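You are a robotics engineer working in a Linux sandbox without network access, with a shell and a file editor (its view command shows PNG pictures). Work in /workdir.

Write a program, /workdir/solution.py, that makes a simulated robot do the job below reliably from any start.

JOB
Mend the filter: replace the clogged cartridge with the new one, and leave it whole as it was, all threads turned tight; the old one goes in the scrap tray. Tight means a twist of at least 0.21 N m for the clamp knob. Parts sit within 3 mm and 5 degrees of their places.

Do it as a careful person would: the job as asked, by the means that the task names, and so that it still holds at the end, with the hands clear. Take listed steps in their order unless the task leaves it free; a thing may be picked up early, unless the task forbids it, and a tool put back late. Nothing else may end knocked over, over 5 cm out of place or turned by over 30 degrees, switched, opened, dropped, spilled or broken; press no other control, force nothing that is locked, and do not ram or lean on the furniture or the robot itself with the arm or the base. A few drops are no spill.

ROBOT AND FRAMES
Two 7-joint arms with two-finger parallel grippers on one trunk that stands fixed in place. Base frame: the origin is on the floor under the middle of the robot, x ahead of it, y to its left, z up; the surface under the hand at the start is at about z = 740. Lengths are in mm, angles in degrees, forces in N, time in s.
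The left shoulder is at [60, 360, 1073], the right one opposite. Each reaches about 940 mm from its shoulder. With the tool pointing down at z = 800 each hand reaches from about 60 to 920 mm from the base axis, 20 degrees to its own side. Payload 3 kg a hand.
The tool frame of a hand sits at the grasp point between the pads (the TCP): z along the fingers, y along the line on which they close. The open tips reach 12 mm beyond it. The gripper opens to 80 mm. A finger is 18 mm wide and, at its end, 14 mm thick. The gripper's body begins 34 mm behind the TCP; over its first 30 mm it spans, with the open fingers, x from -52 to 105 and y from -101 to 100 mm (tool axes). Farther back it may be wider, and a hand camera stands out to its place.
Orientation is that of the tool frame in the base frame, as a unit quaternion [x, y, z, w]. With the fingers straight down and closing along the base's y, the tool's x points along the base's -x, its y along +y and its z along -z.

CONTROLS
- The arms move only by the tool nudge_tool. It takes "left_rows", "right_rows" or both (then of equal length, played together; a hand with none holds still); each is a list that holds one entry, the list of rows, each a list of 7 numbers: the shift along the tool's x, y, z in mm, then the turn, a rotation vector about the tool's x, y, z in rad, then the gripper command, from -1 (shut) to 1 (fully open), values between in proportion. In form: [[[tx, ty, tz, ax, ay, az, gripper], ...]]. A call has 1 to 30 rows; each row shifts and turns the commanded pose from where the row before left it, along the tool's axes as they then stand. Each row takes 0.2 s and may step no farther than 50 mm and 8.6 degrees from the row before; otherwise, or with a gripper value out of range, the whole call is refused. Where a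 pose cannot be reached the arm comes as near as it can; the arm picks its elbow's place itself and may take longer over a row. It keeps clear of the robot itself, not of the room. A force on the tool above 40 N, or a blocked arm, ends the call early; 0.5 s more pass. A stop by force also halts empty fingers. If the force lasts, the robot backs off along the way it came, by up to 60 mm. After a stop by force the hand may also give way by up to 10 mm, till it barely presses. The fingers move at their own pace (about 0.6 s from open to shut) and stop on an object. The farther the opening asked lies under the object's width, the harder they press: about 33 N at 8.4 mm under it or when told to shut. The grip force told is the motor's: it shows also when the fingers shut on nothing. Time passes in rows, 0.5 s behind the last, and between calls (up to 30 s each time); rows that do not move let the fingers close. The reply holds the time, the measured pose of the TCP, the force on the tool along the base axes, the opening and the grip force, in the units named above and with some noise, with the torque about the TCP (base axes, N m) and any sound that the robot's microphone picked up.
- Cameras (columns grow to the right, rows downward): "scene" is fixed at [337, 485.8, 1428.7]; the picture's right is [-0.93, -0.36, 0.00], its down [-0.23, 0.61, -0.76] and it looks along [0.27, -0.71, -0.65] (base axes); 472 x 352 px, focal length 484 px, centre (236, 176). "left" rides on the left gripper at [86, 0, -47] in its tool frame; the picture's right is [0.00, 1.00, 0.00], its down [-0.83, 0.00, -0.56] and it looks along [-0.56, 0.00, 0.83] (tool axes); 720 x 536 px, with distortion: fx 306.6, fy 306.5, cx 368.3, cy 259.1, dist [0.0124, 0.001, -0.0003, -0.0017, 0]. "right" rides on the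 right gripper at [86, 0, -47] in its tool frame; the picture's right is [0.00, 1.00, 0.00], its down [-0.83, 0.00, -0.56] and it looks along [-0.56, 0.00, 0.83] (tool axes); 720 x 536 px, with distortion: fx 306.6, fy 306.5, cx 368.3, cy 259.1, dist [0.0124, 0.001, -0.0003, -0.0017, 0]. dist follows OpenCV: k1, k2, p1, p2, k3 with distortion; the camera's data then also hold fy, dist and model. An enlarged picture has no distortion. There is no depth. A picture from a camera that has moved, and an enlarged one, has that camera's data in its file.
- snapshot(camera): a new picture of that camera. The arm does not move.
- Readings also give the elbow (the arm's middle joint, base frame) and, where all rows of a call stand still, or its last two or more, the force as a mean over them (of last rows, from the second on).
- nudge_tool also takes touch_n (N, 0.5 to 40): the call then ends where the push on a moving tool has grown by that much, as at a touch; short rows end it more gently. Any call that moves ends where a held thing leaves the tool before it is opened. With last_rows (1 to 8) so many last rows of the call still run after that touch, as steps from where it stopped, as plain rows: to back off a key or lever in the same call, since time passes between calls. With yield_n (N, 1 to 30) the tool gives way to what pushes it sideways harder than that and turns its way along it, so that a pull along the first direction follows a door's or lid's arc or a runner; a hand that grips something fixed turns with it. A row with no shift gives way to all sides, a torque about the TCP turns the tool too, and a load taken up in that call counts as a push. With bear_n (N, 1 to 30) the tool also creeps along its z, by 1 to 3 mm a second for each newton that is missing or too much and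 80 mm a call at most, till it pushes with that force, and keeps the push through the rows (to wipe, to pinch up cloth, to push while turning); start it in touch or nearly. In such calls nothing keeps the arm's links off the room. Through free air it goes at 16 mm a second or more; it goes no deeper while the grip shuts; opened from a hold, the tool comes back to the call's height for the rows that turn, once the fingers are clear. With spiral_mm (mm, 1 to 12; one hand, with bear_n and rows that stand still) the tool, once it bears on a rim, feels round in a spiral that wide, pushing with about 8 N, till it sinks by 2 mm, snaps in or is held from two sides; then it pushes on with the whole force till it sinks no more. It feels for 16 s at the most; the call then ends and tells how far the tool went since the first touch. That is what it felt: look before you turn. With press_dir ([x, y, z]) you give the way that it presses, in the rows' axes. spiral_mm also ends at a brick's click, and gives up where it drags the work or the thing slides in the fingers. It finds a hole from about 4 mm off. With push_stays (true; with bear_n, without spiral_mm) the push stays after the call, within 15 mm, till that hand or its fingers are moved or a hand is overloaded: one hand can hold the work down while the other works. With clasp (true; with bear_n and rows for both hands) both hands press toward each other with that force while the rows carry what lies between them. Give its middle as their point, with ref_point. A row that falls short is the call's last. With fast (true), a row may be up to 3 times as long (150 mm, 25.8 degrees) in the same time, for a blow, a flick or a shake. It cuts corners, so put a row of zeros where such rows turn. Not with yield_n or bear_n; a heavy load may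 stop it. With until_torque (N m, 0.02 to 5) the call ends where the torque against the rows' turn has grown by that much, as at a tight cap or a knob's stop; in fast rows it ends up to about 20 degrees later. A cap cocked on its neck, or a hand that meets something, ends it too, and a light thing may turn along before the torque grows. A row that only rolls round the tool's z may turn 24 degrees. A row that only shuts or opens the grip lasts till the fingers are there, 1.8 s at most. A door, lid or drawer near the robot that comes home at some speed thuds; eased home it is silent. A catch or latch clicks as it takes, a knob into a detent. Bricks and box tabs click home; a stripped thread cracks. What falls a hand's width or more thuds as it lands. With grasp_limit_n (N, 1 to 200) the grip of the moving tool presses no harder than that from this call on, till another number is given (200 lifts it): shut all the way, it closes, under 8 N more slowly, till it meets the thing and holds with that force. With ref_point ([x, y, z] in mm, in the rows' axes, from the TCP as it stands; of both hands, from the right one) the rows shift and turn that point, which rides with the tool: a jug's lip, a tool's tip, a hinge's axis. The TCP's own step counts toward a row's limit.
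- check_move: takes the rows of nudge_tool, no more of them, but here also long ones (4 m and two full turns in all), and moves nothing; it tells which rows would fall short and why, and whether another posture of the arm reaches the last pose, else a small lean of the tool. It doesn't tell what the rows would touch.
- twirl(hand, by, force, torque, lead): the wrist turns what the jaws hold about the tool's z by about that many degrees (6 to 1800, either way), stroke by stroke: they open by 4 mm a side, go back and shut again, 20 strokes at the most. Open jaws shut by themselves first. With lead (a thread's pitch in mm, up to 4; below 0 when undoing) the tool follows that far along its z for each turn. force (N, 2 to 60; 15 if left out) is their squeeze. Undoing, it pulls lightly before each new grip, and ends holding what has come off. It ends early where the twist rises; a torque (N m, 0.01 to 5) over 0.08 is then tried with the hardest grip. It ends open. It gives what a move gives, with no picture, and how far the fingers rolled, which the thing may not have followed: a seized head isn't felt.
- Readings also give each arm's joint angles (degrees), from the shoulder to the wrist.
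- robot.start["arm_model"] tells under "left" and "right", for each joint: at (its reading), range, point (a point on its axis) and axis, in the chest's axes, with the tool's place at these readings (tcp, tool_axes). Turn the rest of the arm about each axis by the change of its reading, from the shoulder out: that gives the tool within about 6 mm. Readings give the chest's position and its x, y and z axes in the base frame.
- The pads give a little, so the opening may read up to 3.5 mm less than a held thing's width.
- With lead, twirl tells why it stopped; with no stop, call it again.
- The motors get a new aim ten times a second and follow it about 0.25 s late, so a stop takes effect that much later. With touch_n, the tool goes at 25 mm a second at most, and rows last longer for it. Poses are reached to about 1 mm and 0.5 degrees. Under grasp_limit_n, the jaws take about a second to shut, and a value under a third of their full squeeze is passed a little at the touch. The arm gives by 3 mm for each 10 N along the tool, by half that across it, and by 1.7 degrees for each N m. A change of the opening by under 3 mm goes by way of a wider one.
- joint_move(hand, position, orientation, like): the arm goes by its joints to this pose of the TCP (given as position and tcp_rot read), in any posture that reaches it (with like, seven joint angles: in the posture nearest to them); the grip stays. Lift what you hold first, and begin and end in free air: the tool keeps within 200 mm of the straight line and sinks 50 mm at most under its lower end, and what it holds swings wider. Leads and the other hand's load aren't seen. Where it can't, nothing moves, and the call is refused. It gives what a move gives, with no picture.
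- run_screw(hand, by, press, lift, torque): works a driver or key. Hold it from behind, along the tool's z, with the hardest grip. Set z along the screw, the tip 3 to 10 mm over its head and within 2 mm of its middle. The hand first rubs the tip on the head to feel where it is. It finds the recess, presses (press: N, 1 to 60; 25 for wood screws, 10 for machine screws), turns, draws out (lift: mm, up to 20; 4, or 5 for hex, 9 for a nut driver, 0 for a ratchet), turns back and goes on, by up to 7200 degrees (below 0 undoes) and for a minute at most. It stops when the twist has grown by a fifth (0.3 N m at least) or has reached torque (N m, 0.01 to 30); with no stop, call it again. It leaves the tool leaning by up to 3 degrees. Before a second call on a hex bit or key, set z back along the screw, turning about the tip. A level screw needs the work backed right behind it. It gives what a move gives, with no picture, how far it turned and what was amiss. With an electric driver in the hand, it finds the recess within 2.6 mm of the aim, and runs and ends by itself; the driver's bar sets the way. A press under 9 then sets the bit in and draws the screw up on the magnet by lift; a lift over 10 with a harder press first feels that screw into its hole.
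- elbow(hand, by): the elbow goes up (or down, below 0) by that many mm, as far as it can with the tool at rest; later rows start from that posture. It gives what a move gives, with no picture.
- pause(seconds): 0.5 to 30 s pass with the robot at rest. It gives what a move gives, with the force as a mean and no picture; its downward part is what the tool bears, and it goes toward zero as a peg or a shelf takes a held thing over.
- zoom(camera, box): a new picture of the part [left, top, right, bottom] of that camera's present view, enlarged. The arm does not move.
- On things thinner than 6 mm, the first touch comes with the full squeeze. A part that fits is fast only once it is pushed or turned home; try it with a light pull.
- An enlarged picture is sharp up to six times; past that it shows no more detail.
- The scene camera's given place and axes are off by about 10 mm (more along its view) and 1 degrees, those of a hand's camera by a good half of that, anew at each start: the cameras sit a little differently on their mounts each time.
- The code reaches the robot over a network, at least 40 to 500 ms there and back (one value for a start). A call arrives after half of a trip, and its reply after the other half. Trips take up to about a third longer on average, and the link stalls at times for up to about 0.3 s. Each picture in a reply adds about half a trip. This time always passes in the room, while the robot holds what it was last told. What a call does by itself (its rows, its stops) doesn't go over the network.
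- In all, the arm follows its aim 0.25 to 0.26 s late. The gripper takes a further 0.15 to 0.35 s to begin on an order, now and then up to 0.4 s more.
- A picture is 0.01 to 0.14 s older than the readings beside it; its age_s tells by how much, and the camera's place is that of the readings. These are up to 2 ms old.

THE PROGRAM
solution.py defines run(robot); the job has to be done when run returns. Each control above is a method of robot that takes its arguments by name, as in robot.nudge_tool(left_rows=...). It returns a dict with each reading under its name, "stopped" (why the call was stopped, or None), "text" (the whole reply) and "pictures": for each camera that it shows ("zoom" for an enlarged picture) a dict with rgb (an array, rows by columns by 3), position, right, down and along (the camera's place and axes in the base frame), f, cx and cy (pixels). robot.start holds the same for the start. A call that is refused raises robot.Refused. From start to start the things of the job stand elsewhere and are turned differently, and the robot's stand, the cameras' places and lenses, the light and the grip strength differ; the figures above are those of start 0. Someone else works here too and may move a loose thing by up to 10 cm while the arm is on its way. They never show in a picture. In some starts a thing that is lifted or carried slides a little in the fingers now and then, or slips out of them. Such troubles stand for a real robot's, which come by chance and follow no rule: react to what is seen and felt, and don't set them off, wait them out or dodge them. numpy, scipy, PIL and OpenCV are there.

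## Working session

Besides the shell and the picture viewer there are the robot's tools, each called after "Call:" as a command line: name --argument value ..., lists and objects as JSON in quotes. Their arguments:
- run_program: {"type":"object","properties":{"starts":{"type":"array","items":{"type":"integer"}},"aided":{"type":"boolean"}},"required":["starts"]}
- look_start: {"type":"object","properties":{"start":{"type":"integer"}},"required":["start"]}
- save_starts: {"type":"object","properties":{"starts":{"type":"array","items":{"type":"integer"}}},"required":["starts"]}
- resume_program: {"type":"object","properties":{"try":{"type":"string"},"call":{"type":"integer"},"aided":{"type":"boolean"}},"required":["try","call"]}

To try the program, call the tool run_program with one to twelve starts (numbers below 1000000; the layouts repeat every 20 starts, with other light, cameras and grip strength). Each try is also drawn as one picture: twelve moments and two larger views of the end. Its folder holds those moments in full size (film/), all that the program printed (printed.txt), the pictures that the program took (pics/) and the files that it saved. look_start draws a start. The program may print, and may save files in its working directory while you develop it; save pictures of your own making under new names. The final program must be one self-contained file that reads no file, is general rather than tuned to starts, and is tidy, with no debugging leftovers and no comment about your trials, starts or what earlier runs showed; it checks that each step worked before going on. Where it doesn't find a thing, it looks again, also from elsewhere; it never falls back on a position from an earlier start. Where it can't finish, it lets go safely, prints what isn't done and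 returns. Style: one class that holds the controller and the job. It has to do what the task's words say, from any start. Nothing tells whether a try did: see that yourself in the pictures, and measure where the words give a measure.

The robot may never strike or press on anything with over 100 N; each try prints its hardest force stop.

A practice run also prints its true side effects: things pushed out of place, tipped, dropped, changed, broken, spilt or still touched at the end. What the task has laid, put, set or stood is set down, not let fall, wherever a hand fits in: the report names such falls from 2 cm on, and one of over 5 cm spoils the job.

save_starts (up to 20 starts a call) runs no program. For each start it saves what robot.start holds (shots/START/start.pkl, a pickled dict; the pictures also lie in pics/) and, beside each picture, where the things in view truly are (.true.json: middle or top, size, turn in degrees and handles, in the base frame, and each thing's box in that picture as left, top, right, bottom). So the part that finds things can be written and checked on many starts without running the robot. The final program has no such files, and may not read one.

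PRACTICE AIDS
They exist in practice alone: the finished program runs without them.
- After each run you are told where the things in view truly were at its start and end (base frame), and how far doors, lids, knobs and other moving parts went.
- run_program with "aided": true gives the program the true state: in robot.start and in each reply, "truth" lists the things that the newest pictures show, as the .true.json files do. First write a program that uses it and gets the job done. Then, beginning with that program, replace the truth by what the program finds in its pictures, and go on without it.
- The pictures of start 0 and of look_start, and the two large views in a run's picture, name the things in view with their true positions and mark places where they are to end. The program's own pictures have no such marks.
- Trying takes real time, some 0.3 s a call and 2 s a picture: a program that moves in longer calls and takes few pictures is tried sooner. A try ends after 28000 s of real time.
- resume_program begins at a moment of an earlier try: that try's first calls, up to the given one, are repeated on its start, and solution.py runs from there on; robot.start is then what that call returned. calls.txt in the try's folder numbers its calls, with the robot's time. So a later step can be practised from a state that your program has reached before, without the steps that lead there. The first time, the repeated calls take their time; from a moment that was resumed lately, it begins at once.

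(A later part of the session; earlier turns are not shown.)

```bash
cd /workdir && sed -n 900,1465p solution.py
```

```text
        # Tall foreign things stand back from the edges of their feet and their tables.
        foreign = self.on_map(self.room, points) + np.clip((points[:, 2] - TABLE) / 3, 0, 60)
        foreign = np.maximum(foreign, points[:, 2] - HIGH + 20)
        return (np.minimum(known.min(0), foreign) - body[:, 3]).min()

    def room_at(self, hand, body, pose, ignore=()):
        """The clearance on the way down to a pose; less if the arm may not get there."""
        axes = self.frame(*pose[3:])
        wrist = self.from_shoulder(hand, pose) - WRIST * axes[:, 2] + np.array([[0], [200]]) * UP
        x, y, z = (wrist @ axes).T
        out_of_reach = (np.hypot(np.hypot(x, y) - CRANK, z).max() > ARM
                        or abs(self.wrap(pose[3] - self.middle_yaw(hand, pose))) > 150)
        swept = np.vstack([body + np.r_[up * axes[2], 0] for up in (0, 35, 70)])
        room = min(self.clearance(swept, pose, ignore), 30)
        if abs(pose[4]) > 10:
            # The arm has no sense of touch, so it gets a wider berth than the hand.
            room = min(room, 3 * self.clearance(np.array(self.forearm(hand, pose)), pose))
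        return room - 15 * self.failures(hand, pose) - 100 * out_of_reach

    def best_yaw(self, point, name):
        """The yaw with most room for a grip on the part at this point, and that room."""
        body, ignore = self.body(PARTS[name]["width"] + 18), [name]
        if self.on_filter(point):
            ignore += ["base", *self.stack]
        rooms = []
        for yaw in self.middle_yaw(self.hand, point) + np.arange(-135, 136, 15):
            needed, *wished = [self.room_at(self.hand, body, np.r_[point, yaw + more, tilt], ignore)
                               for more, tilt in self.stances]
            rooms.append((yaw, min([needed, *np.maximum(wished, 4)])))
        return max(rooms, key=lambda room: room[1] - 0.03 * abs(room[0]))

    def free_spot(self, hands, keep_off=()):
        """A roomy place for the held part, near the filter and in reach of these hands."""
        (name, foot, _), cells = self.held, GRID[::3, ::3].reshape(-1, 3)
        room = np.minimum(self.on_map(self.bench, cells), self.from_tray(cells) - TRAY_HALF)
        discs = [(place + height * axes[:, 2], radius)
                 for each, (place, axes) in self.things.items() if each != name
                 for radius, *heights in PARTS[each]["solids"] for height in heights]
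        for middle, radius in (*discs, *keep_off):
            room = np.minimum(room, self.apart(cells, middle) - radius)
        foot = self.frame(0, self.stances[0][1]) @ foot
        room -= np.hypot(max(solid[0] for solid in PARTS[name]["solids"]), self.apart(foot, UP))
        distance = self.apart(cells, self.things["base"][0])
        merit = np.minimum(room, 60) - 0.12 * distance - 0.3 * np.maximum(distance - 240, 0)
        usable = (room > 15) & np.all([self.reaches(hand, cells + [15, 0, 0])
                                       for hand in hands], axis=0)
        if not usable.any():
            raise RuntimeError(f"there is no room to put the {name} down")
        order = np.argsort(-merit[usable])[:90:3]
        spots = cells[usable][order] + TABLE * UP
        gaps = [self.best_yaw(spot + max(20, -foot[2]) * UP, name)[1] for spot in spots]
        return spots[np.argmax(merit[usable][order] + 2 * np.minimum(gaps, 25))]

    # ------------------------------------------------------------------ moving parts

    def on_filter(self, point):
        return self.apart(point, self.things["base"][0]) < 28

    def choose_grip(self, name, places):
        """Choose the stance for a part that stands at these places, and give the grip's height."""
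        part, self.stances = PARTS[name], [(0, 0)]
        if "deep" in part and any(self.on_filter(place) for place in places):
            self.stances = [(0, LEAN)]
            if any(self.best_yaw(place + part["deep"] * UP, name)[1] < 10 for place in places):
                self.stances = [(0, 0)]
                return part["grip"]
        return part.get("deep", part["grip"])

    def approach(self, name, goal):
        """Bring a hand over a part that stands, if possible one that also reaches the goal.
        Give the height at which to grip it, or None if there is no room for that."""
        for _ in range(5):
            foot, axes = self.things[name]
            hand = max(SIDE, key=lambda hand: (
                self.reaches(hand, foot), goal is None or self.reaches(hand, goal),
                hand == self.hand))
            self.work_with(hand)
            self.opening[hand] = min(80, PARTS[name]["width"] + 18)
            direct = goal is not None and self.reaches(hand, goal)
            height = self.choose_grip(name, [foot, goal] if direct else [foot])
            point = foot + height * axes[:, 2]
            yaw, room = self.best_yaw(point, name)
            if room < 1 and not self.on_filter(foot):
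                return None
            self.travel(point, yaw, self.stances[0][1])
            if self.sight(name, hand) < 12:
                return height
        raise RuntimeError(f"the {name} doesn't stand still")

    def caught(self, point):
        """Pull lightly on the gripped part, and go back to the point. Tell whether it is fast."""
        caught = self.move(self.hand, self.over(self.hand, point[2] + 4), 1, touch_n=3)
        self.move(self.hand, point, 2)
        return caught

    def hold(self, name):
        """Note that the part is in the fingers."""
        (point, tool), (foot, axes) = self.pose(self.hand), self.things[name]
        self.held = name, tool.T @ (foot - point), tool.T @ axes
        self.stack = [each for each in self.stack if each != name]
        self.astray.add(name)

    def take(self, name, goal=None):
        """Pick a part up from above."""
        for _ in range(6):
            height = self.upright(self.things[name][1]) and self.approach(name, goal)
            if height:
                break
            self.rescue(name)
        else:
            raise RuntimeError(f"the {name} can't be stood up in the open")
        hand, (foot, axes) = self.hand, self.things[name]
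        point = foot + height * axes[:, 2]
        self.move(hand, np.r_[point[:2], self.aim[hand][0][2]])
        self.feel(hand, point)
        fit = self.match([self.look(hand)], {name: (foot, axes)}, self.moves((5, 5, 0)))
        if not self.note(name, [fit]):
            self.astray.add(name)
            raise RuntimeError(f"the {name} isn't between the fingers")
        self.settle(hand, self.things[name][0] + height * axes[:, 2], 0.7)
        # This gives the full squeeze, yet the fingers can't seize the rod if the part slips out.
        self.grip(hand, name, PARTS[name]["width"] - 9)
        if name == "knob" and self.on_filter(foot) and self.caught(self.aim[hand][0]):
            self.stack += [] if name in self.stack else [name]
            raise RuntimeError("the knob has caught on its thread")
        self.hold(name)
        self.move(hand, self.over(hand, self.aim[hand][0][2] + 12), 2)
        self.move(hand, self.over(hand, CLEAR + height), 12)
        self.look(hand)

    def raising(self, axis, was):
        """For a part whose z is this axis in the tool's frame, and rose by was where it lay:
        the tilt at which to set it down, and whether that raises it (if head down, by half)."""
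        rises = np.array([self.frame(0, tilt)[2] @ axis for tilt in TILTS])
        if rises.max() > (0.95 if was > -0.3 else was + 0.65):
            return TILTS[rises.argmax()], True
        return TILTS[np.argmin(np.abs(rises - was) + np.abs(TILTS) / 1000)], False

    def holds(self, name, foot, axes):
        """Where the fingers can close on a part: point, yaw, width, and whether it is a sure hold.
        The others, by a very end or across a corner, only serve to get it out of a tight place."""
        part, lying = PARTS[name], abs(axes[2, 2]) < 0.85
        length, middle = part["solids"][-1][2], self.middle(name, foot, axes)
        for aside in range(0, 360, 15):
            yaw = self.bearing(axes[:, 2]) + aside
            if aside % 180 == 0 or not lying:
                for height, width in part["holds"]:
                    yield foot + height * axes[:, 2], yaw, width, True
                for height in (0, length) if lying and length > 50 else ():
                    yield foot + height * axes[:, 2], yaw, part["width"], False
            else:
                across = self.level(yaw + 90)
                ahead, behind = (self.extent(name, axes, way) for way in (across, -across))
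                shift = (foot - middle) @ across + (ahead - behind) / 2
                if ahead + behind < 66:
                    yield middle + shift * across, yaw, ahead + behind, False

    def grips(self, name):
        """Ways to grip a part however it lies: merit, hand, pose, width, opening, its own pose."""
        ends = [self.things[name]]
        if name in (OLD, NEW) and not self.upright(self.things[name][1]):
            # A cartridge is the same at both ends.
            ends.append(self.reverse(name, *self.things[name]))
        for (foot, axes), tilt, hand, play in itertools.product(
                ends, (TILTS[0], -25, 0, TILTS[-1]), SIDE, (16, 9)):
            for point, yaw, width, sure in self.holds(name, foot, axes):
                higher = max(self.floor(point) + 18 - point[2], 0)
                if higher < 14:
                    pose, opening = np.r_[point + higher * UP, yaw, tilt], min(80, width + play)
                    room = self.room_at(hand, self.body(opening), pose)
                    down, raised = self.raising(axes[:, 2] @ self.frame(yaw, tilt), axes[2, 2])
                    merit = min(room, 7) - abs(tilt + 10) / 50 - higher / 4 - 1.5 * (not sure)
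                    merit += (raised and sure and room > 3) * (6 + abs(down - tilt) / 40)
                    merit -= np.linalg.norm(self.from_shoulder(hand, point)) / 500
                    yield merit, hand, pose, width, opening, (foot, axes)

    def rescue(self, name):
        """Do one move toward standing a part in the open that lies, or is in a tight place."""
        grips = list(self.grips(name))
        if not grips:
            self.astray.add(name)
            raise RuntimeError(f"there is no way to grip the {name}")
        merit, hand, pose, width, opening, self.things[name] = max(grips, key=lambda grip: grip[0])
        neighbours = [each for each, (foot, axes) in self.things.items()
                      if each != name and self.upright(axes) and foot[2] < TABLE + 2
                      and not self.on_filter(foot) and self.apart(foot, pose) < 130]
        if merit < -1 and neighbours and not self.upright(self.things[name][1]):
            self.take(min(neighbours, key=lambda each: self.apart(self.things[each][0], pose)))
            self.put(self.parking([(pose, 120)]))
            return self.search(name)
        self.work_with(hand)
        self.opening[hand] = opening
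        self.travel(pose, pose[3])
        if self.sight(name, hand) < 4:
            self.travel(pose, *pose[3:])
            self.feel(hand, pose)
            self.failed.append((hand, pose))
            self.grip(hand, name, 8, (12, width + 4))
            self.failed.pop()
            self.hold(name)
            self.set_down()
            self.search(name)

    def set_down(self):
        """Set the held part down: raised, or else lying as it can be raised next time."""
        name, _, axes = self.held
        tilt, raised = self.raising(axes[:, 2], self.things[name][1][2, 2])
        self.stances = [(0, tilt)]
        if not raised:
            self.stances.append((self.bearing(self.frame(0, tilt) @ axes[:, 2]), TILTS[0]))
        self.lower(self.free_spot([self.hand]))
        self.release()

    def load_offset(self):
        """From the foot of the held part to the TCP."""
        return -self.pose(self.hand)[1] @ self.held[1]

    def release(self):
        """Open the fingers and rise. The part is thought to stay where it is."""
        hand, (name, foot, axes), self.held = self.hand, self.held, None
        point, tool = self.pose(hand)
        self.things[name] = point + tool @ foot, tool @ axes
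        self.jaws(hand, self.read(hand, "width") + 16)
        self.move(hand, self.over(hand, max(CLEAR + 12, point[2])), 12)

    def lower(self, spot):
        """Carry the held part to a spot, and down till it touches."""
        hand, (name, foot, axes), tilt = self.hand, self.held, self.stances[0][1]
        tool = self.frame(0, tilt)
        height = spot[2] - (tool @ foot)[2] + self.extent(name, tool @ axes)
        self.travel(spot, self.best_yaw(np.r_[spot[:2], height], name)[0], tilt)
        if not self.move(hand, self.over(hand, height + 7), 5, touch_n=3):
            self.move(hand, self.over(hand, height - 5), 1.5, touch_n=3)

    def put(self, spot):
        """Set the held part down, and see that it stands."""
        name = self.held[0]
        self.lower(spot)
        self.look(self.hand)
        if abs(self.things[name][0][2] - spot[2]) > 5:
            raise RuntimeError(f"the {name} didn't get down")
        self.release()
        foot, axes = self.things[name]
        self.things[name] = np.r_[foot[:2], spot[2]], self.turn(self.bearing(axes[:, 0]) * UP)
        self.sight(name, self.hand)

    def parking(self, keep_off=()):
        """A spot for the held part, from which it can be fetched for the filter again."""
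        alone = self.reaches(self.hand, self.things["base"][0])
        return self.free_spot([self.hand] if alone else SIDE, keep_off)

    def fetch(self, name, goal):
        """Take a part for a goal, passing it over the bench if no one hand reaches both."""
        self.take(name, goal)
        if not self.reaches(self.hand, goal):
            self.put(self.free_spot(SIDE))
            self.take(name, goal)

    def rest_height(self, name):
        return PARTS[name]["seat"] + (THREAD if name == "knob" else 0)

    def over_filter(self, name):
        """Go over the filter, with a held part turned as it was at first if there is room."""
        self.stances = self.stances if self.held else [(0, 0)]
        height = np.linalg.norm(self.held[1]) if self.held else PARTS[name]["grip"]
        point = self.things["base"][0] + (self.rest_height(name) + height) * UP
        (yaw, room), tilt = self.best_yaw(point, name), self.stances[0][1]
        if self.held and not tilt:
            former = -self.bearing(self.frame(0) @ self.held[2][:, 0])
            pose, ignore = np.r_[point, former, 0], ["base", *self.stack]
            if self.room_at(self.hand, self.body(80), pose, ignore) >= min(room, 15):
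                yaw = former
        self.travel(point, yaw, tilt)

    def thread_on(self):
        """Lower the held part over the rod till it rests. If it catches, feel for the hole."""
        hand, name = self.hand, self.held[0]
        for _ in range(4):
            self.over_filter(name)
            if self.sight("base", hand) < 12:
                break
        entry = self.things["base"][0] + PARTS[name]["entry"] * UP + self.load_offset()
        self.settle(hand, np.r_[entry[:2], self.pose(hand)[0][2]], 1.0)
        for _ in range(3):
            self.feel(hand, self.over(hand, entry[2]))
            if self.sight("base", hand) > 5:
                raise RuntimeError("the filter has been moved")
            foot = self.things["base"][0] + self.load_offset()
            entry, seat = foot + PARTS[name]["entry"] * UP, foot[2] + self.rest_height(name)
            self.settle(hand, entry, 0.5)
            for radius in (1.5, 2.0, 2.5, 0):
                self.move(hand, self.over(hand, seat - 4), 1.5, touch_n=3)
                if self.pose(hand)[0][2] < seat + 2.5:
                    return
                if radius:
                    time = np.linspace(0, 1, 25)[:, None]
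                    circles = radius * np.minimum(1, 3 * np.minimum(time, 1 - time))
                    tool = self.aim[hand][1]
                    steps = np.diff(circles * self.level(1080 * time[:, 0]), axis=0) @ tool
                    self.play(hand, [[*step, 0, 0, 0, self.opening[hand]] for step in steps],
                              bear_n=2, press_dir=(-UP @ tool).tolist())
        raise RuntimeError(f"the {name} doesn't go onto the rod")

    # ------------------------------------------------------------------ the thread

    def hold_poses(self, bearing):
        """The poses by which a level hand comes in at this bearing to the ring of the base."""
        ahead = self.level(bearing)
        ring = self.things["base"][0] + 54 * UP - 8 * ahead
        return [np.r_[ring - back * ahead + up * UP, bearing + 180, HOLD_TILT]
                for back, up in ((50, 270), (50, 70), (20, 20), (0, 0))]

    def plan_hold(self):
        """Choose the hand and the bearing with most room that the arms can reach, and tell
        whether the new cartridge has to make way."""
        base, plans = self.things["base"][0], []
        body = np.vstack([self.body(80), [(CRANK, 0, -WRIST, 68)]])
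        for hand, aside, moved in itertools.product(SIDE, range(25, 91, 5), ([], [NEW])):
            if self.reaches(self.other(hand), base):
                bearing = self.azimuth(hand, base) - SIDE[hand] * aside
                way = self.hold_poses(bearing)
                room = min(self.clearance(body, pose, ["base", *self.stack, *moved])
                           for pose in way[1:])
                failed = max(self.failures(hand, pose) for pose in way)
                merit = min(room, 15) - 0.05 * abs(aside - 55) - 10 * failed - 10 * len(moved)
                plans.append((merit, hand, bearing, bool(moved)))
        for _, hand, bearing, moved in sorted(plans, reverse=True):
            poses, way = [self.aimed(hand)], self.hold_poses(bearing)
            for pose in (*way, 2 * way[-1] - way[-2]):
                poses += list(self.waypoints(hand, poses[-1], pose, 100, 15))
            rows = [[*map(float, row[:6]), 1.0] for row in self.rows(hand, poses[1:])]
            if "short" not in self.call("check_move", **{hand + "_rows": [rows]})["text"]:
                return hand, bearing, moved
        raise RuntimeError("neither hand can get at the base")

    def hold_base(self):
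        """Grip the base from the side, with the other hand out of the way."""
        for hand in SIDE:
            self.rest(hand)
        helper, bearing, make_way = self.plan_hold()
        if make_way:
            self.take(NEW)
            self.put(self.parking([(self.things["base"][0] - back * self.level(bearing), radius)
                                   for back, radius in ((80, 110), (150, 110), (230, 70))]))
            self.rest(self.hand)
        self.hand, self.opening[helper] = self.other(helper), 80
        above, before = self.hold_poses(bearing)[:2]
        self.move(helper, above)
        self.helper = helper, [above]
        self.feel(helper, before)
        self.helper = helper, [before, above]
        if self.sight("base", helper) > 8:
            raise RuntimeError("the filter has been moved")
        near, ring = self.hold_poses(bearing)[2:]
        self.feel(helper, near)
        self.feel(helper, ring, 3)
        self.settle(helper, ring[:3], 0.6)
        self.grip(helper, "base")

    def reach_knob(self, way):
        """Put the open fingers round the knob, with the wrist wound back for a stroke that way."""
        hand, places = self.hand, []
        yaw = self.middle_yaw(hand, self.things["knob"][0]) + way * STROKE / 2
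        self.opening[hand] = 40
        self.travel(self.things["knob"][0], yaw - way * 180)
        # Seen from opposite sides, what is left of the camera's error cancels.
        for side in (yaw - way * 180, yaw):
            self.move(hand, [*self.aim[hand][0], side])
            self.sight("base", hand)
            places.append(self.things["knob"][0])
        point = np.mean(places, axis=0) + PARTS["knob"]["grip"] * UP
        self.settle(hand, np.r_[point[:2], self.pose(hand)[0][2]], 0.7)
        self.feel(hand, self.over(hand, point[2]), 3)
        self.settle(hand, point)
        self.grip(hand, "knob")

    def regrip(self, angle):
        self.play(self.hand, [[0] * 6 + [40], *self.roll(angle, 23.9, 40), [0] * 7])
        if abs(self.read(self.hand, "width") - PARTS["knob"]["width"]) > 4:
            raise RuntimeError("the fingers lost the knob")

    def leave_knob(self, height):
        """Let go of knob and base. Tell whether the knob is seen to sit at this height."""
        self.jaws(self.hand, 40)
        self.move(self.hand, self.over(self.hand, CLEAR + 20), 8)
        there = self.on_rod("knob", height)
        self.free_base()
        return there

    def free_base(self):
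        hand, way = self.helper
        worker = self.other(hand)
        try:
            self.rest(worker)
        except RuntimeError:
            # The arm that holds the base leans over the other hand.
            self.move(worker, self.aim[worker][0] + [0, 60 * SIDE[worker], 0], 10)
            self.rest(worker)
        self.jaws(hand, 80)
        for pose, step in zip(way, (10, 25)):
            self.move(hand, pose, step)
        self.helper = None
        self.rest(hand)

    # ------------------------------------------------------------------ the steps

    def unscrew(self):
        """Turn the knob off its thread and leave it resting on the rod."""
        self.hold_base()
        self.reach_knob(-1)
        top = TABLE + self.rest_height("knob") + PARTS["knob"]["grip"]
        at_top = self.things["knob"][0][2] > TABLE + PARTS["knob"]["seat"] + THREAD / 2
        for stroke in range(1, 22):
            if at_top:
                # A knob that has only just caught binds, unless it is first turned on a little.
                self.regrip(-120)
                self.play(self.hand, self.roll(120, 23.9))
            at_top = at_top or self.aim[self.hand][0][2] >= top
            self.play(self.hand, self.roll(-STROKE, 23.9, lead=0 if at_top else PITCH))
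            if (stroke % 4 == 0 or at_top) and not self.caught(self.aim[self.hand][0]):
                if self.leave_knob(self.rest_height("knob")):
                    return
                break
            self.regrip(STROKE)
        raise RuntimeError("the knob doesn't come off its thread")

    def remove(self, name):
        """Take a part off the filter and stand it on the bench."""
        if self.on_filter(self.things[name][0]) or self.things[name][0][2] > TABLE + 100:
            if name == "knob" and name in self.stack:
                self.unscrew()
            self.take(name)
            self.put(self.parking())

    def scrapped(self):
        ends = np.array([self.things[OLD][0], self.reverse(OLD, *self.things[OLD])[0]])
        return self.from_tray(ends).max() < TRAY_HALF - 5

    def scrap(self):
        """Stand the clogged cartridge in the tray."""
        if self.scrapped():
            return
        self.fetch(OLD, self.tray[0] + TRAY_FLOOR * UP)
        for _ in range(3):
            middle = self.tray[0]
            point = middle + (TRAY_FLOOR + np.linalg.norm(self.held[1])) * UP
            self.travel(middle, self.best_yaw(point, OLD)[0])
            if not self.locate_tray([self.look(self.hand)]):
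                self.put(self.parking())
                self.search("tray")
                raise RuntimeError("the tray has been moved")
            if np.linalg.norm(self.tray[0] - middle) < 15:
                break
        self.put(self.tray[0] + TRAY_FLOOR * UP)
        if not self.locate_tray([self.look(self.hand)]):
            self.search("tray")
        if not self.scrapped():
            raise RuntimeError(f"the {OLD} isn't in the tray")

    def mount(self, name):
        """Put a part on the filter and see that it sits."""
        if name not in self.stack:
            self.fetch(name, self.things["base"][0] + self.rest_height(name) * UP)
            self.thread_on()
            self.release()
            self.over_filter(name)
            if not self.on_rod(name, self.rest_height(name)):
                raise RuntimeError(f"the {name} doesn't sit on the filter")

    def tighten(self):
        """Start the knob on its thread, run it down and turn it tight."""
        self.hold_base()
        self.reach_knob(1)
        hand, caught = self.hand, False
        for _ in range(21):
            point = self.aim[hand][0]
            if caught:
                seated = self.play(hand, self.roll(STROKE, 12, lead=PITCH), until_torque=0.12)
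            else:
                seated = self.play(hand, self.roll(STROKE, 12), bear_n=5, until_torque=0.12)
                caught = seated or self.caught(point - PITCH * STROKE / 360 * UP)
            yaw = self.middle_yaw(hand, point) + STROKE / 2
            self.regrip(-60 * round((yaw - self.aimed(hand)[3] + 60) % 360 / 60 - 1))
            if seated and self.wring():
                if self.leave_knob(PARTS["knob"]["seat"]):
                    return
                self.unscrew()
                raise RuntimeError("the knob jams before it is down")
        raise RuntimeError("the knob doesn't get tight")

    def wring(self):
        """Turn the seated knob on in small steps. Tell whether it got tight."""
        turned, twists = 0, [0.0, 0.0]
        while turned < 120:
            step = 3.5 if max(twists[-2:]) > TIGHT / 2 else 8
            self.play(self.hand, self.roll(step, 3))
            turned += step
            twists.append(self.read(self.hand, "torque")[2])
            if np.mean(twists[-3:]) > TIGHT:
                return True
        self.regrip(-120)
        return False

    # ------------------------------------------------------------------ mishaps

    def let_go(self):
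        """Leave nothing in the hands, and get them clear of the work."""
        self.call("pause", seconds=1.5)
        self.aim = {hand: self.pose(hand) for hand in SIDE}
        hand = self.hand
        if self.held and self.gripping(hand):
            self.set_down()
        elif self.held:
            self.release()
        elif self.gripping(hand):
            self.jaws(hand, 40 if self.helper else self.read(hand, "width") + 16)
        if self.aim[hand][0][2] < CLEAR + 12:
            self.move(hand, self.over(hand, CLEAR + 12), 10)
        if self.helper:
            self.failed.append((self.helper[0], self.aimed(self.helper[0])))
            self.free_base()

    def recover(self):
        """Let go, and find the things that aren't known to be in their places."""
        self.let_go()
        self.rest(self.hand)
        for name in sorted(self.astray):
            if name != "base" and self.on_filter(self.things[name][0]):
                self.over_filter(name)
                if self.on_rod(name, self.rest_height(name)):
                    continue
            self.search(name)

    def attempt(self, step, *arguments):
        for mishaps in range(TRIES):
            try:
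                if mishaps:
                    self.recover()
                return step(*arguments)
            except RuntimeError as trouble:
                if mishaps == TRIES - 1:
                    raise
                print(f"Trying again, as {trouble}.")

    def run(self):
        covers = ["knob", "hood", "plate"]
        steps = [("finding the things", self.survey),
                 *[(f"taking off the {name}", self.remove, name) for name in covers],
                 (f"scrapping the {OLD}", self.scrap),
                 (f"fitting the {NEW}", self.mount, NEW),
                 *[(f"putting back the {name}", self.mount, name) for name in reversed(covers)],
                 ("tightening the knob", self.tighten)]
        for index, (_, step, *arguments) in enumerate(steps):
            try:
                self.attempt(step, *arguments)
            except Exception as trouble:
                    self.let_go()
                undone = ", ".join(each[0] for each in steps[index:])
                print(f"Gave up: {trouble}. Not done: {undone}.")
                return
        print("The filter is mended.")


def run(robot):
    FilterMender(robot).run()
```

```bash
cd /workdir && ls runs/040_start527 runs/040_start527/pics | head -30; head -c 1500 runs/040_start527/calls.txt; echo; wc runs/040_start527/calls.txt; cat runs/040_start527/printed.txt; ls dev
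```

```text
runs/040_start527:
calls.txt
film
film.png
pics
printed.txt
solution.py

runs/040_start527/pics:
000_left.json
000_left.png
000_right.json
000_right.png
000_scene.json
000_scene.png
003_left.json
003_left.png
006_left.json
006_left.png
008_left.json
008_left.png
011_left.json
011_left.png
013_left.json
013_left.png
017_right.json
017_right.png
020_right.json
020_right.png
022_right.json
1 2.7 s nudge_tool
2 4.6 s nudge_tool
3 4.9 s snapshot
4 7.8 s nudge_tool
5 8.0 s snapshot
6 11.1 s nudge_tool
7 11.4 s snapshot
8 15.1 s nudge_tool
9 15.4 s snapshot
10 18.5 s nudge_tool
11 18.7 s snapshot
12 23.9 s nudge_tool
13 26.3 s nudge_tool
14 26.6 s snapshot
15 29.5 s nudge_tool
16 29.8 s snapshot
17 32.9 s nudge_tool
18 33.1 s snapshot
19 36.8 s nudge_tool
20 37.1 s snapshot
21 40.2 s nudge_tool
22 40.4 s snapshot
23 52.4 s nudge_tool
24 52.6 s check_move
25 57.4 s nudge_tool
26 64.2 s nudge_tool
27 67.6 s nudge_tool
28 67.8 s snapshot
29 71.6 s nudge_tool
30 74.8 s nudge_tool
31 76.2 s nudge_tool
32 77.5 s nudge_tool
33 78.9 s nudge_tool
34 80.8 s nudge_tool
35 86.0 s nudge_tool
36 87.3 s nudge_tool
37 87.6 s snapshot
38 94.0 s nudge_tool
39 94.2 s snapshot
40 95.8 s nudge_tool
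41 97.2 s nudge_tool
42 100.4 s nudge_tool
43 101.8 s nudge_tool
44 103.1 s nudge_tool
45 104.5 s nudge_tool
46 105.9 s nudge_tool
47 107.2 s nudge_tool
48 109.0 s nudge_tool
49 112.0 s nudge_tool
50 116.8 s nudge_tool
51 119.7 s nudge_tool
52 124.3 s nudge_tool
53 127.4 s nudge_tool
54 131.9 s nudge_tool
55 134.9 s nudge_tool
56 136.3 s nudge_tool
57 137.7 s nudge_tool
58 142.7 s nudge_tool
59 146.4 s nudge_tool
60 151.0 s nudge_tool
61 154.0 s nudge_tool
62 159.2 s nudge_tool
63 162.2 s nudge_tool
64 166.7 s nudge_tool
65 169.8 s nudge_tool
66 171.4 s nudge_tool
67 172.9 s nudge_tool
68 178.3 s nudge_tool
69 181.3 s nudge_tool
70 185.9 s nudge_tool
71 188.9 s nudge_tool
72 193.8 s nudge_to
 425 1700 9458 runs/040_start527/calls.txt
Trying again, as the knob has caught on its thread.
Trying again, as the hood has slipped out.
Trying again, as the hood doesn't sit in the fingers as it should.
The filter is mended.
aided.py
arms.py
base.py
base2.py
cal.py
cal13.pkl
cal16.pkl
core.py
data.py
e0_028.txt
e0_rest.txt
e1_028.txt
exp1.py
exp2.py
exp3.py
exp_lock.py
fa.py
fa2.py
final.py
final_shove.py
final_v0.py
final_v1.py
final_v2.py
final_v3.py
final_v4.py
final_v5.py
final_v6.py
final_v7.py
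final_v8.py
final_v9.py
hm.py
kin.py
lg.sh
m.png
m2.png
m410.png
m410b.png
mk.sh
mont.py
off.py
off10.py
off11.py
off12.py
off13.py
off14.py
off15.py
off16.py
off17.py
off2.py
off3.py
off4.py
off5.py
off6.py
off7.py
off8.py
off9.py
old_aided_solution.py
ov.py
ov_left0.png
ov_left1.png
ov_right0.png
ov_right1.png
ov_scene0.png
ov_scene1.png
plan1.py
plan2.py
plan3.py
res.py
rr.py
short.sh
sm.sh
t1.py
t2.py
t3.py
t4.py
t5.py
t6.py
t7.py
t8.py
t9.py
vis.py
wrap.py
```

```bash
cd /workdir && cat dev/mont.py; echo ----; cat dev/mk.sh; echo ----; cat dev/wrap.py | head -80; echo; ls runs/040_start527/pics/*.png | xargs -n1 basename | tr '\n' ' '; echo; ls runs/040_start524/pics/*.png | xargs -n1 basename | tr '\n' ' '; echo;  ls runs/040_start525/pics/*.png | xargs -n1 basename | tr '\n' ' '
```

```text
import sys
from PIL import Image, ImageDraw
def mont(files,out,cols=2,w=720,rot=()):
    ims=[Image.open(f).convert('RGB') for f in files]
    h=int(w*536/720)
    rows=(len(ims)+cols-1)//cols
    W=Image.new('RGB',(w*cols,h*rows))
    for i,(im,f) in enumerate(zip(ims,files)):
        s=min(w/im.width,h/im.height)
        im=im.resize((int(im.width*s),int(im.height*s)),Image.LANCZOS)
        if rot: im=im.rotate(180)
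        ImageDraw.Draw(im).text((4,4),'/'.join(f.split('/')[-3:]),fill=(255,255,0))
        W.paste(im,(w*(i%cols),h*(i//cols)))
    W.save(out)
if __name__=='__main__':
    a=sys.argv
    mont(a[4:],a[1],abs(int(a[2])),int(a[3]),int(a[2])<0)
----
cat /workdir/dev/final.py /workdir/dev/wrap.py > /workdir/solution.py; python3 -m pyflakes /workdir/dev/final.py 2>/dev/null; python3 -c "import ast;ast.parse(open('/workdir/solution.py').read())"
----


# ---- development wrapper
import time, pickle, traceback, sys
np.set_printoptions(precision=1,suppress=True,linewidth=200)
T0=time.time(); LOG=open('log.txt','w',buffering=1)
def log(*a): print(*a,file=LOG)
NAMES={'knob':'clamp knob','hood':'filter hood','plate':'pressure plate',OLD:'clogged cartridge',NEW:'new cartridge','base':'filter base','tray':'scrap tray'}
class Dev(FilterMender):
    n=0; T={}; depth=0
    def call(s,name,**k):
        s.n+=1
        r=super().call(name,**k)
        for t in r.get('truth',[]): s.T[t['name']]=dict(t,n=s.n)
        f=sys._getframe(1); who=[]
        while f and f.f_code.co_name!='attempt':
            if f.f_code.co_name not in('play','w','call','snap'): who.append(f.f_code.co_name)
            f=f.f_back
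        who='<'.join(who[:3])
        if name=='snapshot':
            h=k['camera']; p=dict(r['pictures'][h]); p.pop('rgb')
            pickle.dump(dict(hand=h,pic=p,pos=s.pose(h),width=s.read(h,'width'),truth=r.get('truth',[]),who=who,me={a:b for a,b in s.__dict__.items() if a in('things','stack','held','tray','hand','astray','mounting','bench_tone')}),open(f's{s.n:04d}.pkl','wb'))
            log(s.n,'snap',h,who); return r
        if name=='check_move': log(s.n,'check',list(k),r['text'][:150]); return r
        h=next((x for x in SIDE if x+'_rows' in k),k.get('hand',s.hand)); p,R=s.pose(h)
        ex=[l[:130] for l in r['text'].split('\n') if not l.startswith(('left_','right_','chest','clock','left joints','right joints','stops so far'))]
        ex=[e.replace('the force on the tool changed by as much as was asked','TOUCH') for e in ex]
        log(s.n,f"t{r['clock']:.0f} W{time.time()-T0:.0f}",who,h[0],p,s.angles(R).round(0),'F',np.array(r.get(h+'_mean force',r[h+'_wrist_force'])),'Tz',r[h+'_torque'][2],'w',r[h+'_width'],'g',round(r[h+'_grasp_force']),*ex,'j',np.round(r[h+'_joint angles']).astype(int))
        return r
    def err(s,name):
        t=s.T.get(NAMES[name])
        if not t or t['n']!=s.n: return ''
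        foot=s.tray[0] if name=='tray' else s.things[name][0]
        return 'ERR',foot-[*t['centre'][:2],t['foot_top_z'][0]],'tilt',t.get('tilt')
    def fit(s,*a):
        r=super().fit(*a); s.share=r[1]; return r
    def coloured(s,*a):
        s.col=super().coloured(*a); return s.col
    def match(s,views,group,moves,strict=False):
        r=super().match(views,group,moves,strict)
        if not strict or r[1]: log('    match',*group,'strict'*strict,round(s.share,2),round(s.col,2),'OK' if r[1] else 'NO',next(iter(r[0].values()))[0])
        return r
    def locate(s,name,views):
        r=super().locate(name,views); log('   locate',name,r,s.things[name][0],*s.err(name)); return r
    def locate_tray(s,views):
        r=super().locate_tray(views); log('   tray',r,s.tray and s.tray[0],*(s.err('tray') if r else '')); return r
    def measure_load(s,view):
        super().measure_load(view); log('   load',s.held[0],s.held[1],*s.err(s.held[0]))
    def on_rod(s,name,h):
        r=super().on_rod(name,h); log('   on_rod',name,r,s.things[name][0],*s.err(name)); return r
    def map_room(s):
        super().map_room(); pickle.dump({k:v for k,v in s.__dict__.items() if k not in('robot','state')},open('survey.pkl','wb'))
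    def wring(s):
        r=super().wring(); log('   WRING',r); return r
    def recover(s):
        log('RECOVER',s.astray,s.stack)
        try: super().recover()
        except RuntimeError as e: log('MISHAP in recover',e); raise
    def attempt(s,step,*a):
        def w(*a):
            log('STEP',step.__name__,*a); s.phase=step.__name__
            try: return step(*a)
            except RuntimeError as e: log('MISHAP',e); print(step.__name__,*a,s.n,end=': '); raise
        return super().attempt(w,*a)
    def detect_fallen(s,name,views):
        r=super().detect_fallen(name,views); t=s.T.get(NAMES[name],{}); f,a=s.things[name]
        log('   fallen',name,len(views),r,f+a[:,2]*PARTS[name]['solids'][-1][2]/2,'axis',a[:,2].round(2).tolist(),'TRUE',t.get('centre'),t.get('tilt'),t.get('n')); return r
    def grips(s,name):
        g=list(super().grips(name))
        for x in sorted(g,key=lambda g:-g[0])[:2]: log('   grip',round(x[0],1),*x[1:3],round(x[3]),round(x[4]))
        return g
    def choose_grip(s,name,places):
        r=super().choose_grip(name,places); log('   choose',name,r,s.stances,[np.round(s.best_yaw(p+r*UP,name)) for p in places]); return r
    def plan_hold(s):
        r=super().plan_hold(); log('   plan',r); return r
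    def hood_reversed(s,v):
        r=super().hood_reversed(v); log('   reversed',r); return r
    drops=None; phase=None
    def travel(s,point,yaw,tilt=0.):
        if s.state['clock']>3000: raise SystemError('dev time cap')

000_left.png 000_right.png 000_scene.png 003_left.png 006_left.png 008_left.png 011_left.png 013_left.png 017_right.png 020_right.png 022_right.png 025_right.png 027_right.png 036_left.png 048_right.png 051_right.png 103_right.png 114_right.png 117_right.png 134_left.png 144_right.png 146_right.png 158_right.png 167_right.png 171_right.png 178_right.png 184_right.png 187_right.png 190_right.png 193_right.png 206_right.png 209_right.png 211_right.png 213_right.png 216_right.png 218_right.png 220_right.png 223_right.png 228_right.png 241_right.png 243_right.png 245_right.png 247_right.png 250_right.png 252_right.png 255_right.png 259_right.png 266_right.png 269_right.png 273_right.png 277_right.png 282_right.png 286_right.png 292_right.png 295_right.png 296_right.png 301_right.png 305_right.png 311_right.png 316_right.png 318_right.png 329_right.png 331_right.png 335_right.png 339_right.png 342_right.png 345_right.png 354_right.png 356_right.png 359_right.png 366_right.png 368_right.png 371_right.png 378_right.png 380_right.png 385_right.png 390_right.png 393_right.png 395_right.png 408_right.png 416_left.png 424_right.png 426_right.png 471_right.png 
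000_left.png 000_right.png 000_scene.png 003_left.png 006_left.png 008_left.png 011_left.png 013_left.png 017_right.png 020_right.png 022_right.png 025_right.png 027_right.png 035_left.png 044_right.png 047_right.png 096_right.png 107_right.png 110_right.png 119_right.png 125_right.png 129_right.png 131_right.png 135_right.png 142_right.png 148_right.png 152_right.png 154_right.png 157_right.png 163_right.png 168_right.png 172_right.png 176_right.png 180_right.png 184_right.png 188_right.png 194_right.png 197_right.png 198_right.png 204_right.png 215_right.png 220_right.png 225_right.png 231_right.png 233_right.png 237_right.png 243_right.png 245_right.png 250_right.png 257_right.png 259_right.png 261_right.png 268_right.png 270_right.png 273_right.png 278_right.png 281_right.png 284_right.png 290_right.png 292_right.png 297_right.png 305_right.png 307_right.png 310_right.png 317_right.png 325_left.png 333_right.png 335_right.png 378_right.png 
000_left.png 000_right.png 000_scene.png 003_left.png 006_left.png 008_left.png 011_left.png 013_left.png 017_right.png 020_right.png 022_right.png 025_right.png 027_right.png 035_left.png 048_right.png 051_right.png 094_right.png 105_right.png 108_right.png 116_right.png 122_right.png 125_right.png 128_right.png 131_right.png 135_right.png 141_right.png 145_right.png 147_right.png 150_right.png 156_right.png 161_right.png 165_right.png 169_right.png 173_right.png 178_right.png 182_right.png 189_right.png 192_right.png 193_right.png 199_right.png 209_right.png 213_right.png 218_right.png 223_right.png 228_right.png 231_right.png 239_right.png 241_right.png 246_right.png 251_right.png 253_right.png 255_right.png 264_right.png 266_right.png 269_right.png 273_right.png 276_right.png 278_right.png 285_right.png 287_right.png 292_right.png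 299_right.png 301_right.png 303_right.png 314_right.png 321_left.png 330_right.png 332_right.png 372_right.png 
```

```bash
cd /workdir && P=runs/040_start527/pics; python3 dev/mont.py dev/m.png 4 400 $P/187_right.png $P/190_right.png $P/193_right.png $P/206_right.png $P/209_right.png $P/211_right.png $P/213_right.png $P/216_right.png $P/218_right.png $P/220_right.png $P/223_right.png $P/228_right.png $P/241_right.png $P/243_right.png $P/245_right.png $P/247_right.png; sed -n 80,140p dev/wrap.py
```

```text
        if s.state['clock']>3000: raise SystemError('dev time cap')
        if s.drops is None:
            b=s.things['base'][0]; k=min(PLAN,key=lambda k:np.hypot(*(b[:2]-k)))
            s.drops={(n,p):l for n,p,l in PLAN[k]} if np.hypot(*(b[:2]-k))<5 else {}; log('DROPS',s.drops); s.rng=np.random.default_rng(int(b[0]*100))
        key=s.held and (s.held[0],s.phase)
        if key in s.drops and s.apart(s.aim[s.hand][0],point)>60 and s.upright(s.things[s.held[0]][1]):
            lean=s.drops.pop(key); h=s.hand; name=key[0]; log('INJECT',key,lean); base=s.things['base'][0]
            if lean=='low':
                body=s.body(80); height=PARTS[name]['grip']*0.64+PARTS[name]['solids'][0][0]*0.77+8
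                spot=s.free_spot([h],[(0,-50)])+height*UP
                for _ in range(200):
                    p=np.r_[spot+[*s.rng.uniform(-30,30,2),0],s.rng.uniform(-180,180),-50]
                    if s.room_at(h,body,p)>12: break
                else: p=np.r_[spot,s.best_yaw(spot,name,[(0,-50)])[0],-50]
                super().travel(p,p[3],-50); s.feel(h,p,10); s.jaws(h,80); s.move(h,s.over(h,960),15)
            elif lean=='near':
                u=s.unit((s.free_spot([h])-base)*[1,1,0]); p=base+u*(PARTS[name]['solids'][-1][0]*0+70)
                super().travel(p,s.aimed(h)[3]); s.move(h,s.over(h,912)); s.jaws(h,50)
            else:
                if lean: s.move(h,np.r_[s.over(h,s.aim[h][0][2]+10),s.aimed(h)[3],-lean])
                st=s.aimed(h); rows=s.rows(h,s.waypoints(h,st,np.r_[point[:2],st[2:]],20,7.5)); k=max(1,int(s.rng.uniform(.45,.75)*len(rows)))
                for r in rows[max(k-3,0):]: r[6]=80
                with contextlib.suppress(RuntimeError): s.play(h,rows[:k+1])
            s.jaws(h,0); raise RuntimeError('injected drop')
        return super().travel(point,yaw,tilt)
PLAN={(0,0):[]}
def run(robot):
    try: Dev(robot).run()
    except Exception: log(traceback.format_exc()); raise
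```

View /workdir/dev/m.png

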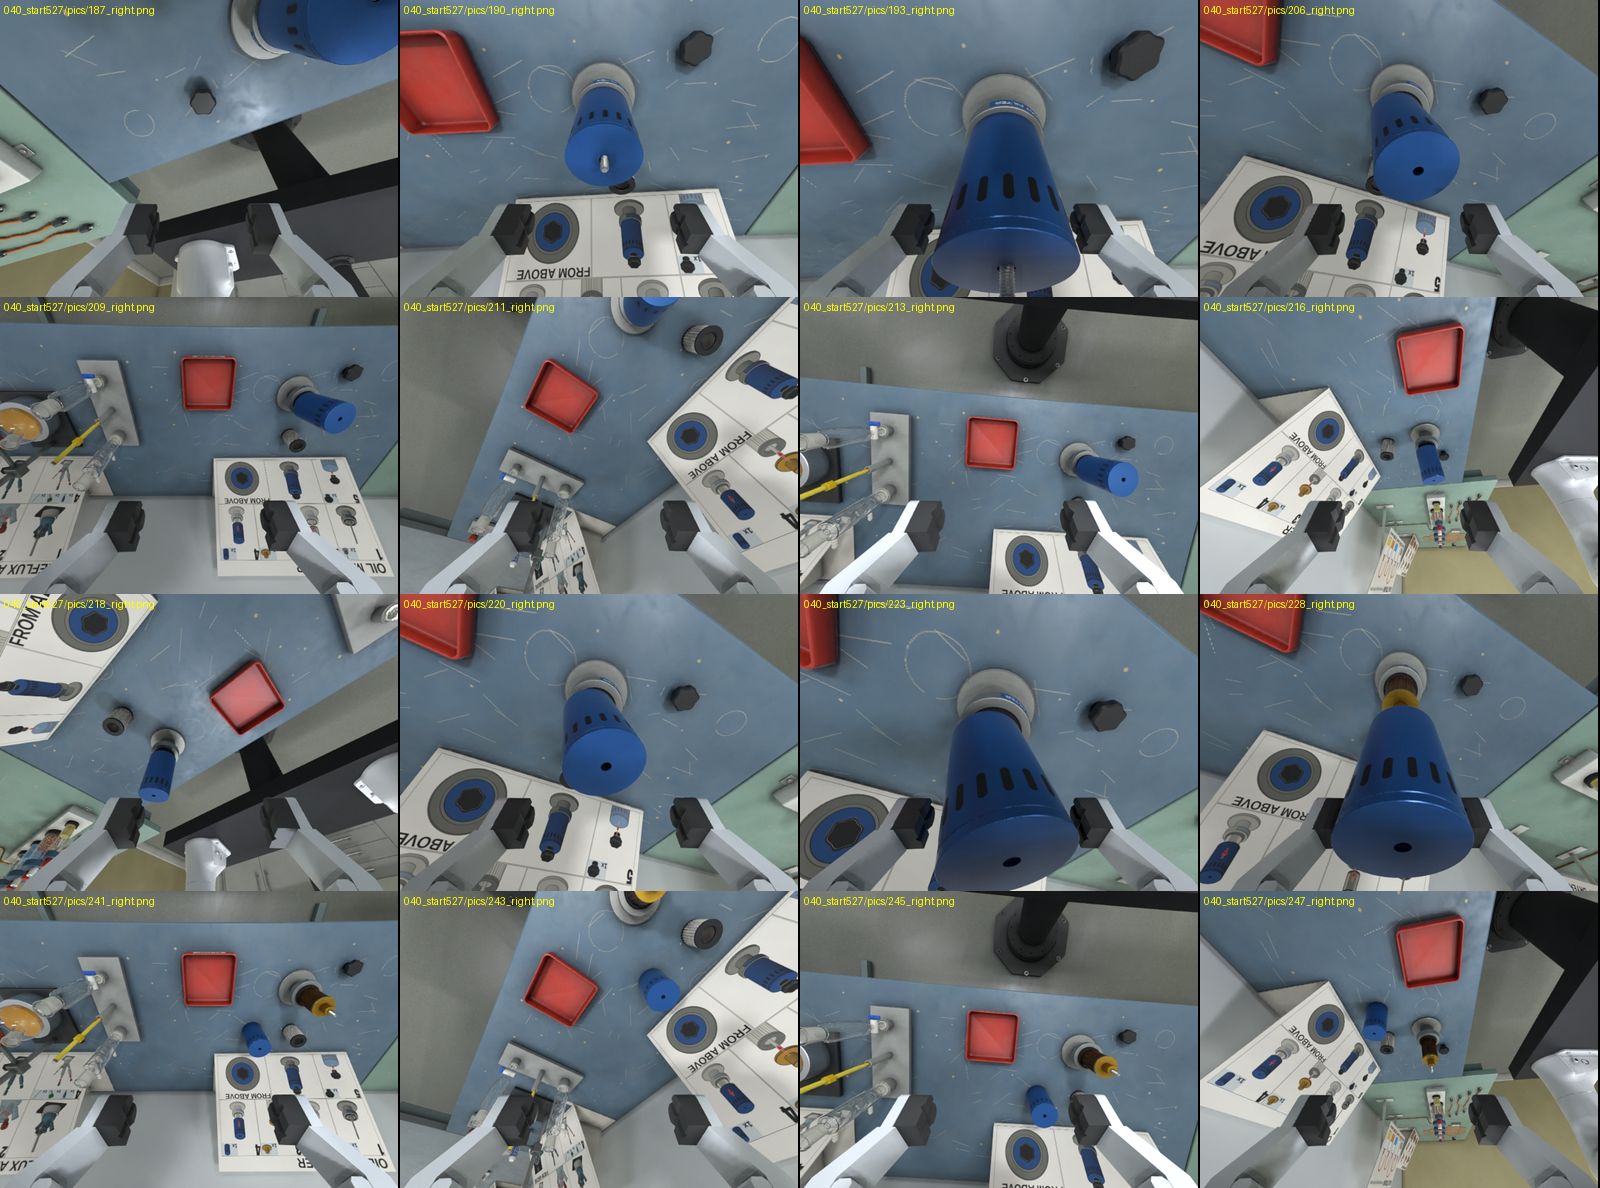

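```bash
cd /workdir && P=runs/040_start524/pics; Q=runs/040_start525/pics; python3 dev/mont.py dev/m.png 4 400 $P/110_right.png $P/119_right.png $P/125_right.png $P/129_right.png $P/131_right.png $P/135_right.png $P/142_right.png $P/148_right.png $Q/108_right.png $Q/116_right.png $Q/122_right.png $Q/125_right.png $Q/128_right.png $Q/131_right.png $Q/135_right.png $Q/141_right.png; grep -n pause runs/040_start524/calls.txt runs/040_start525/calls.txt runs/040_start527/calls.txt
```

```text
runs/040_start524/calls.txt:172:172 410.2 s pause
runs/040_start525/calls.txt:168:168 376.5 s pause
runs/040_start527/calls.txt:95:95 244.2 s pause
runs/040_start527/calls.txt:162:162 405.6 s pause
runs/040_start527/calls.txt:190:190 466.7 s pause
```

View /workdir/dev/m.png

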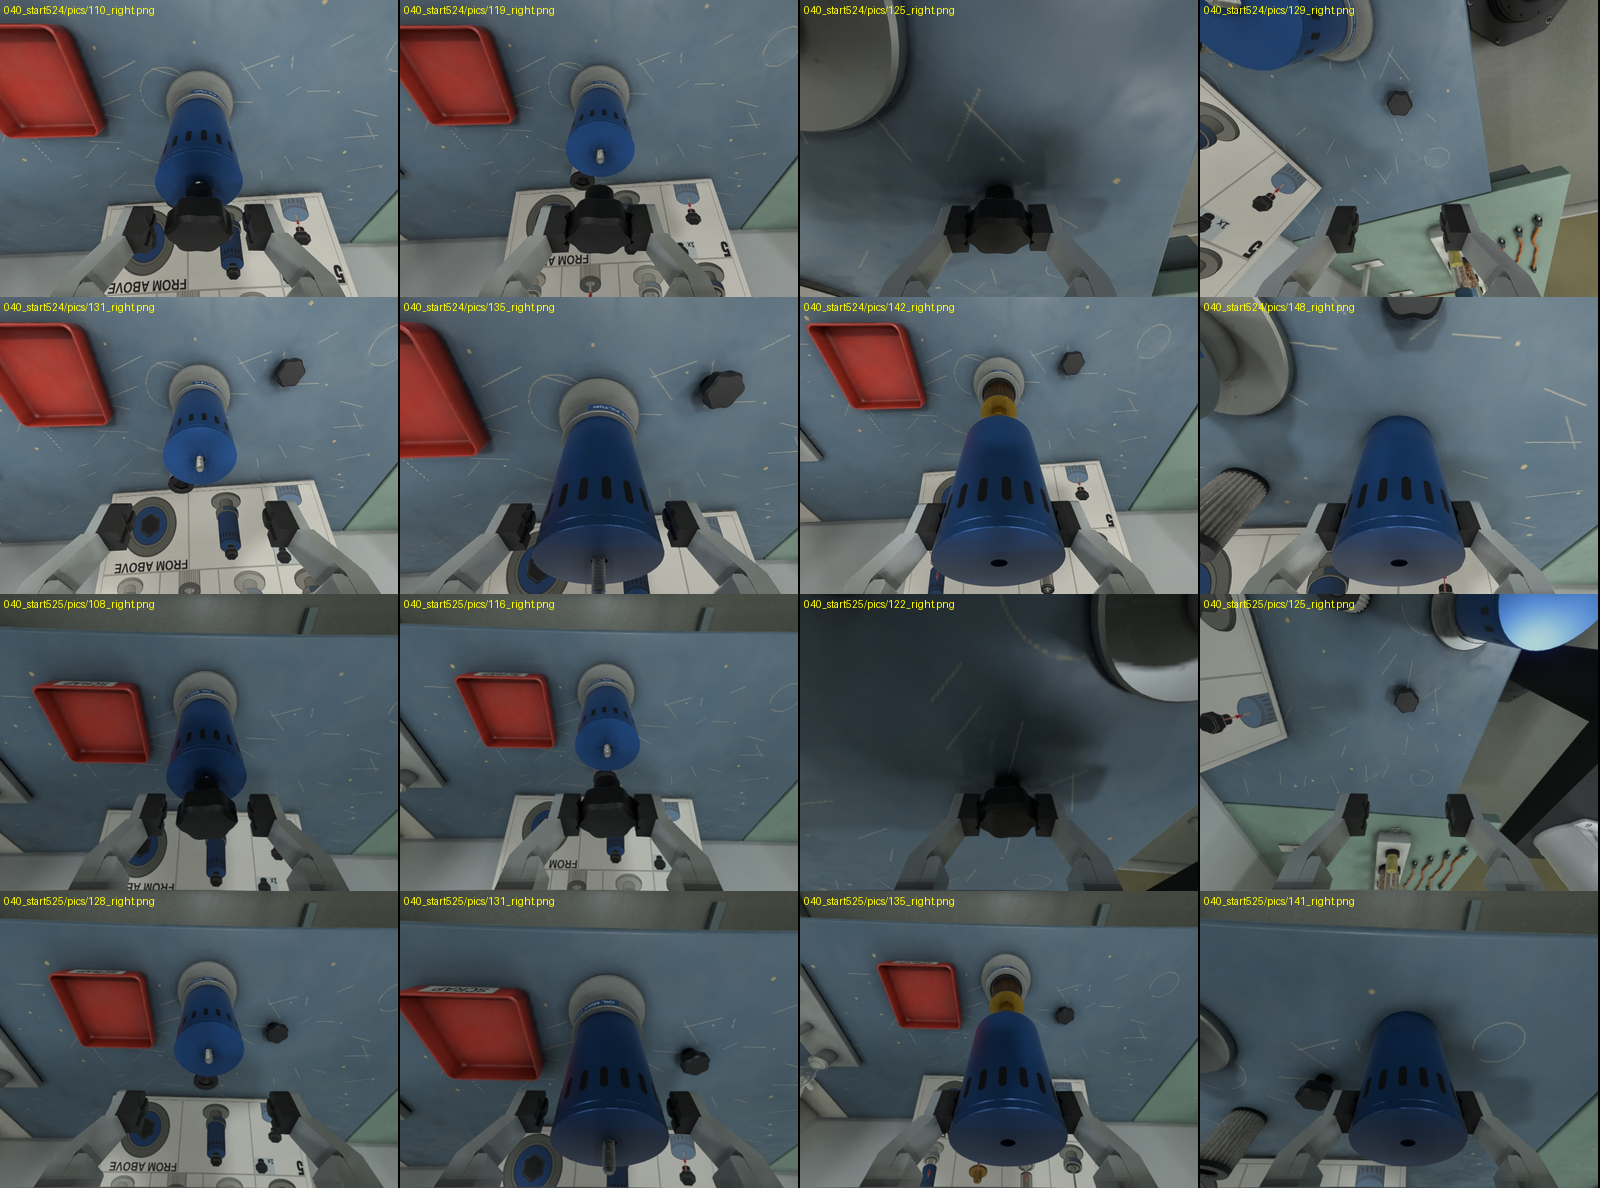

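```bash
cd /workdir && P=runs/040_start524/pics; Q=runs/040_start525/pics; python3 dev/mont.py dev/m.png 4 400 $P/198_right.png $P/204_right.png $P/215_right.png $P/220_right.png $Q/193_right.png $Q/199_right.png $Q/209_right.png $Q/213_right.png; sed -n 162,182p runs/040_start524/calls.txt | tr '\n' ';'; echo; sed -n 158,178p runs/040_start525/calls.txt | tr '\n' ';'; grep -c snapshot <(head -172 runs/040_start524/calls.txt);  grep -c snapshot <(head -168 runs/040_start525/calls.txt); ls $P/*.png | sed -n 38,43p; ls $Q/*.png | sed -n 38,43p
```

```text
162 387.6 s snapshot;163 388.1 s snapshot;164 389.7 s nudge_tool;165 391.9 s nudge_tool;166 395.8 s nudge_tool;167 398.0 s nudge_tool;168 398.3 s snapshot;169 399.9 s nudge_tool;170 406.7 s nudge_tool;171 408.0 s nudge_tool;172 410.2 s pause;173 414.2 s nudge_tool;174 416.2 s nudge_tool;175 421.4 s nudge_tool;176 427.7 s nudge_tool;177 429.9 s nudge_tool;178 430.1 s snapshot;179 431.9 s nudge_tool;180 434.1 s nudge_tool;181 440.5 s nudge_tool;182 441.9 s nudge_tool;
158 357.7 s nudge_tool;159 357.9 s snapshot;160 358.1 s snapshot;161 359.9 s nudge_tool;162 362.0 s nudge_tool;163 364.2 s nudge_tool;164 366.3 s nudge_tool;165 366.4 s snapshot;166 367.8 s nudge_tool;167 374.4 s nudge_tool;168 376.5 s pause;169 380.1 s nudge_tool;170 382.0 s nudge_tool;171 385.6 s nudge_tool;172 388.9 s nudge_tool;173 390.9 s nudge_tool;174 391.1 s snapshot;175 393.4 s nudge_tool;176 396.0 s nudge_tool;177 398.0 s nudge_tool;178 398.1 s snapshot;37
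37
runs/040_start524/pics/197_right.png
runs/040_start524/pics/198_right.png
runs/040_start524/pics/204_right.png
runs/040_start524/pics/215_right.png
runs/040_start524/pics/220_right.png
runs/040_start524/pics/225_right.png
runs/040_start525/pics/192_right.png
runs/040_start525/pics/193_right.png
runs/040_start525/pics/199_right.png
runs/040_start525/pics/209_right.png
runs/040_start525/pics/213_right.png
runs/040_start525/pics/218_right.png
```

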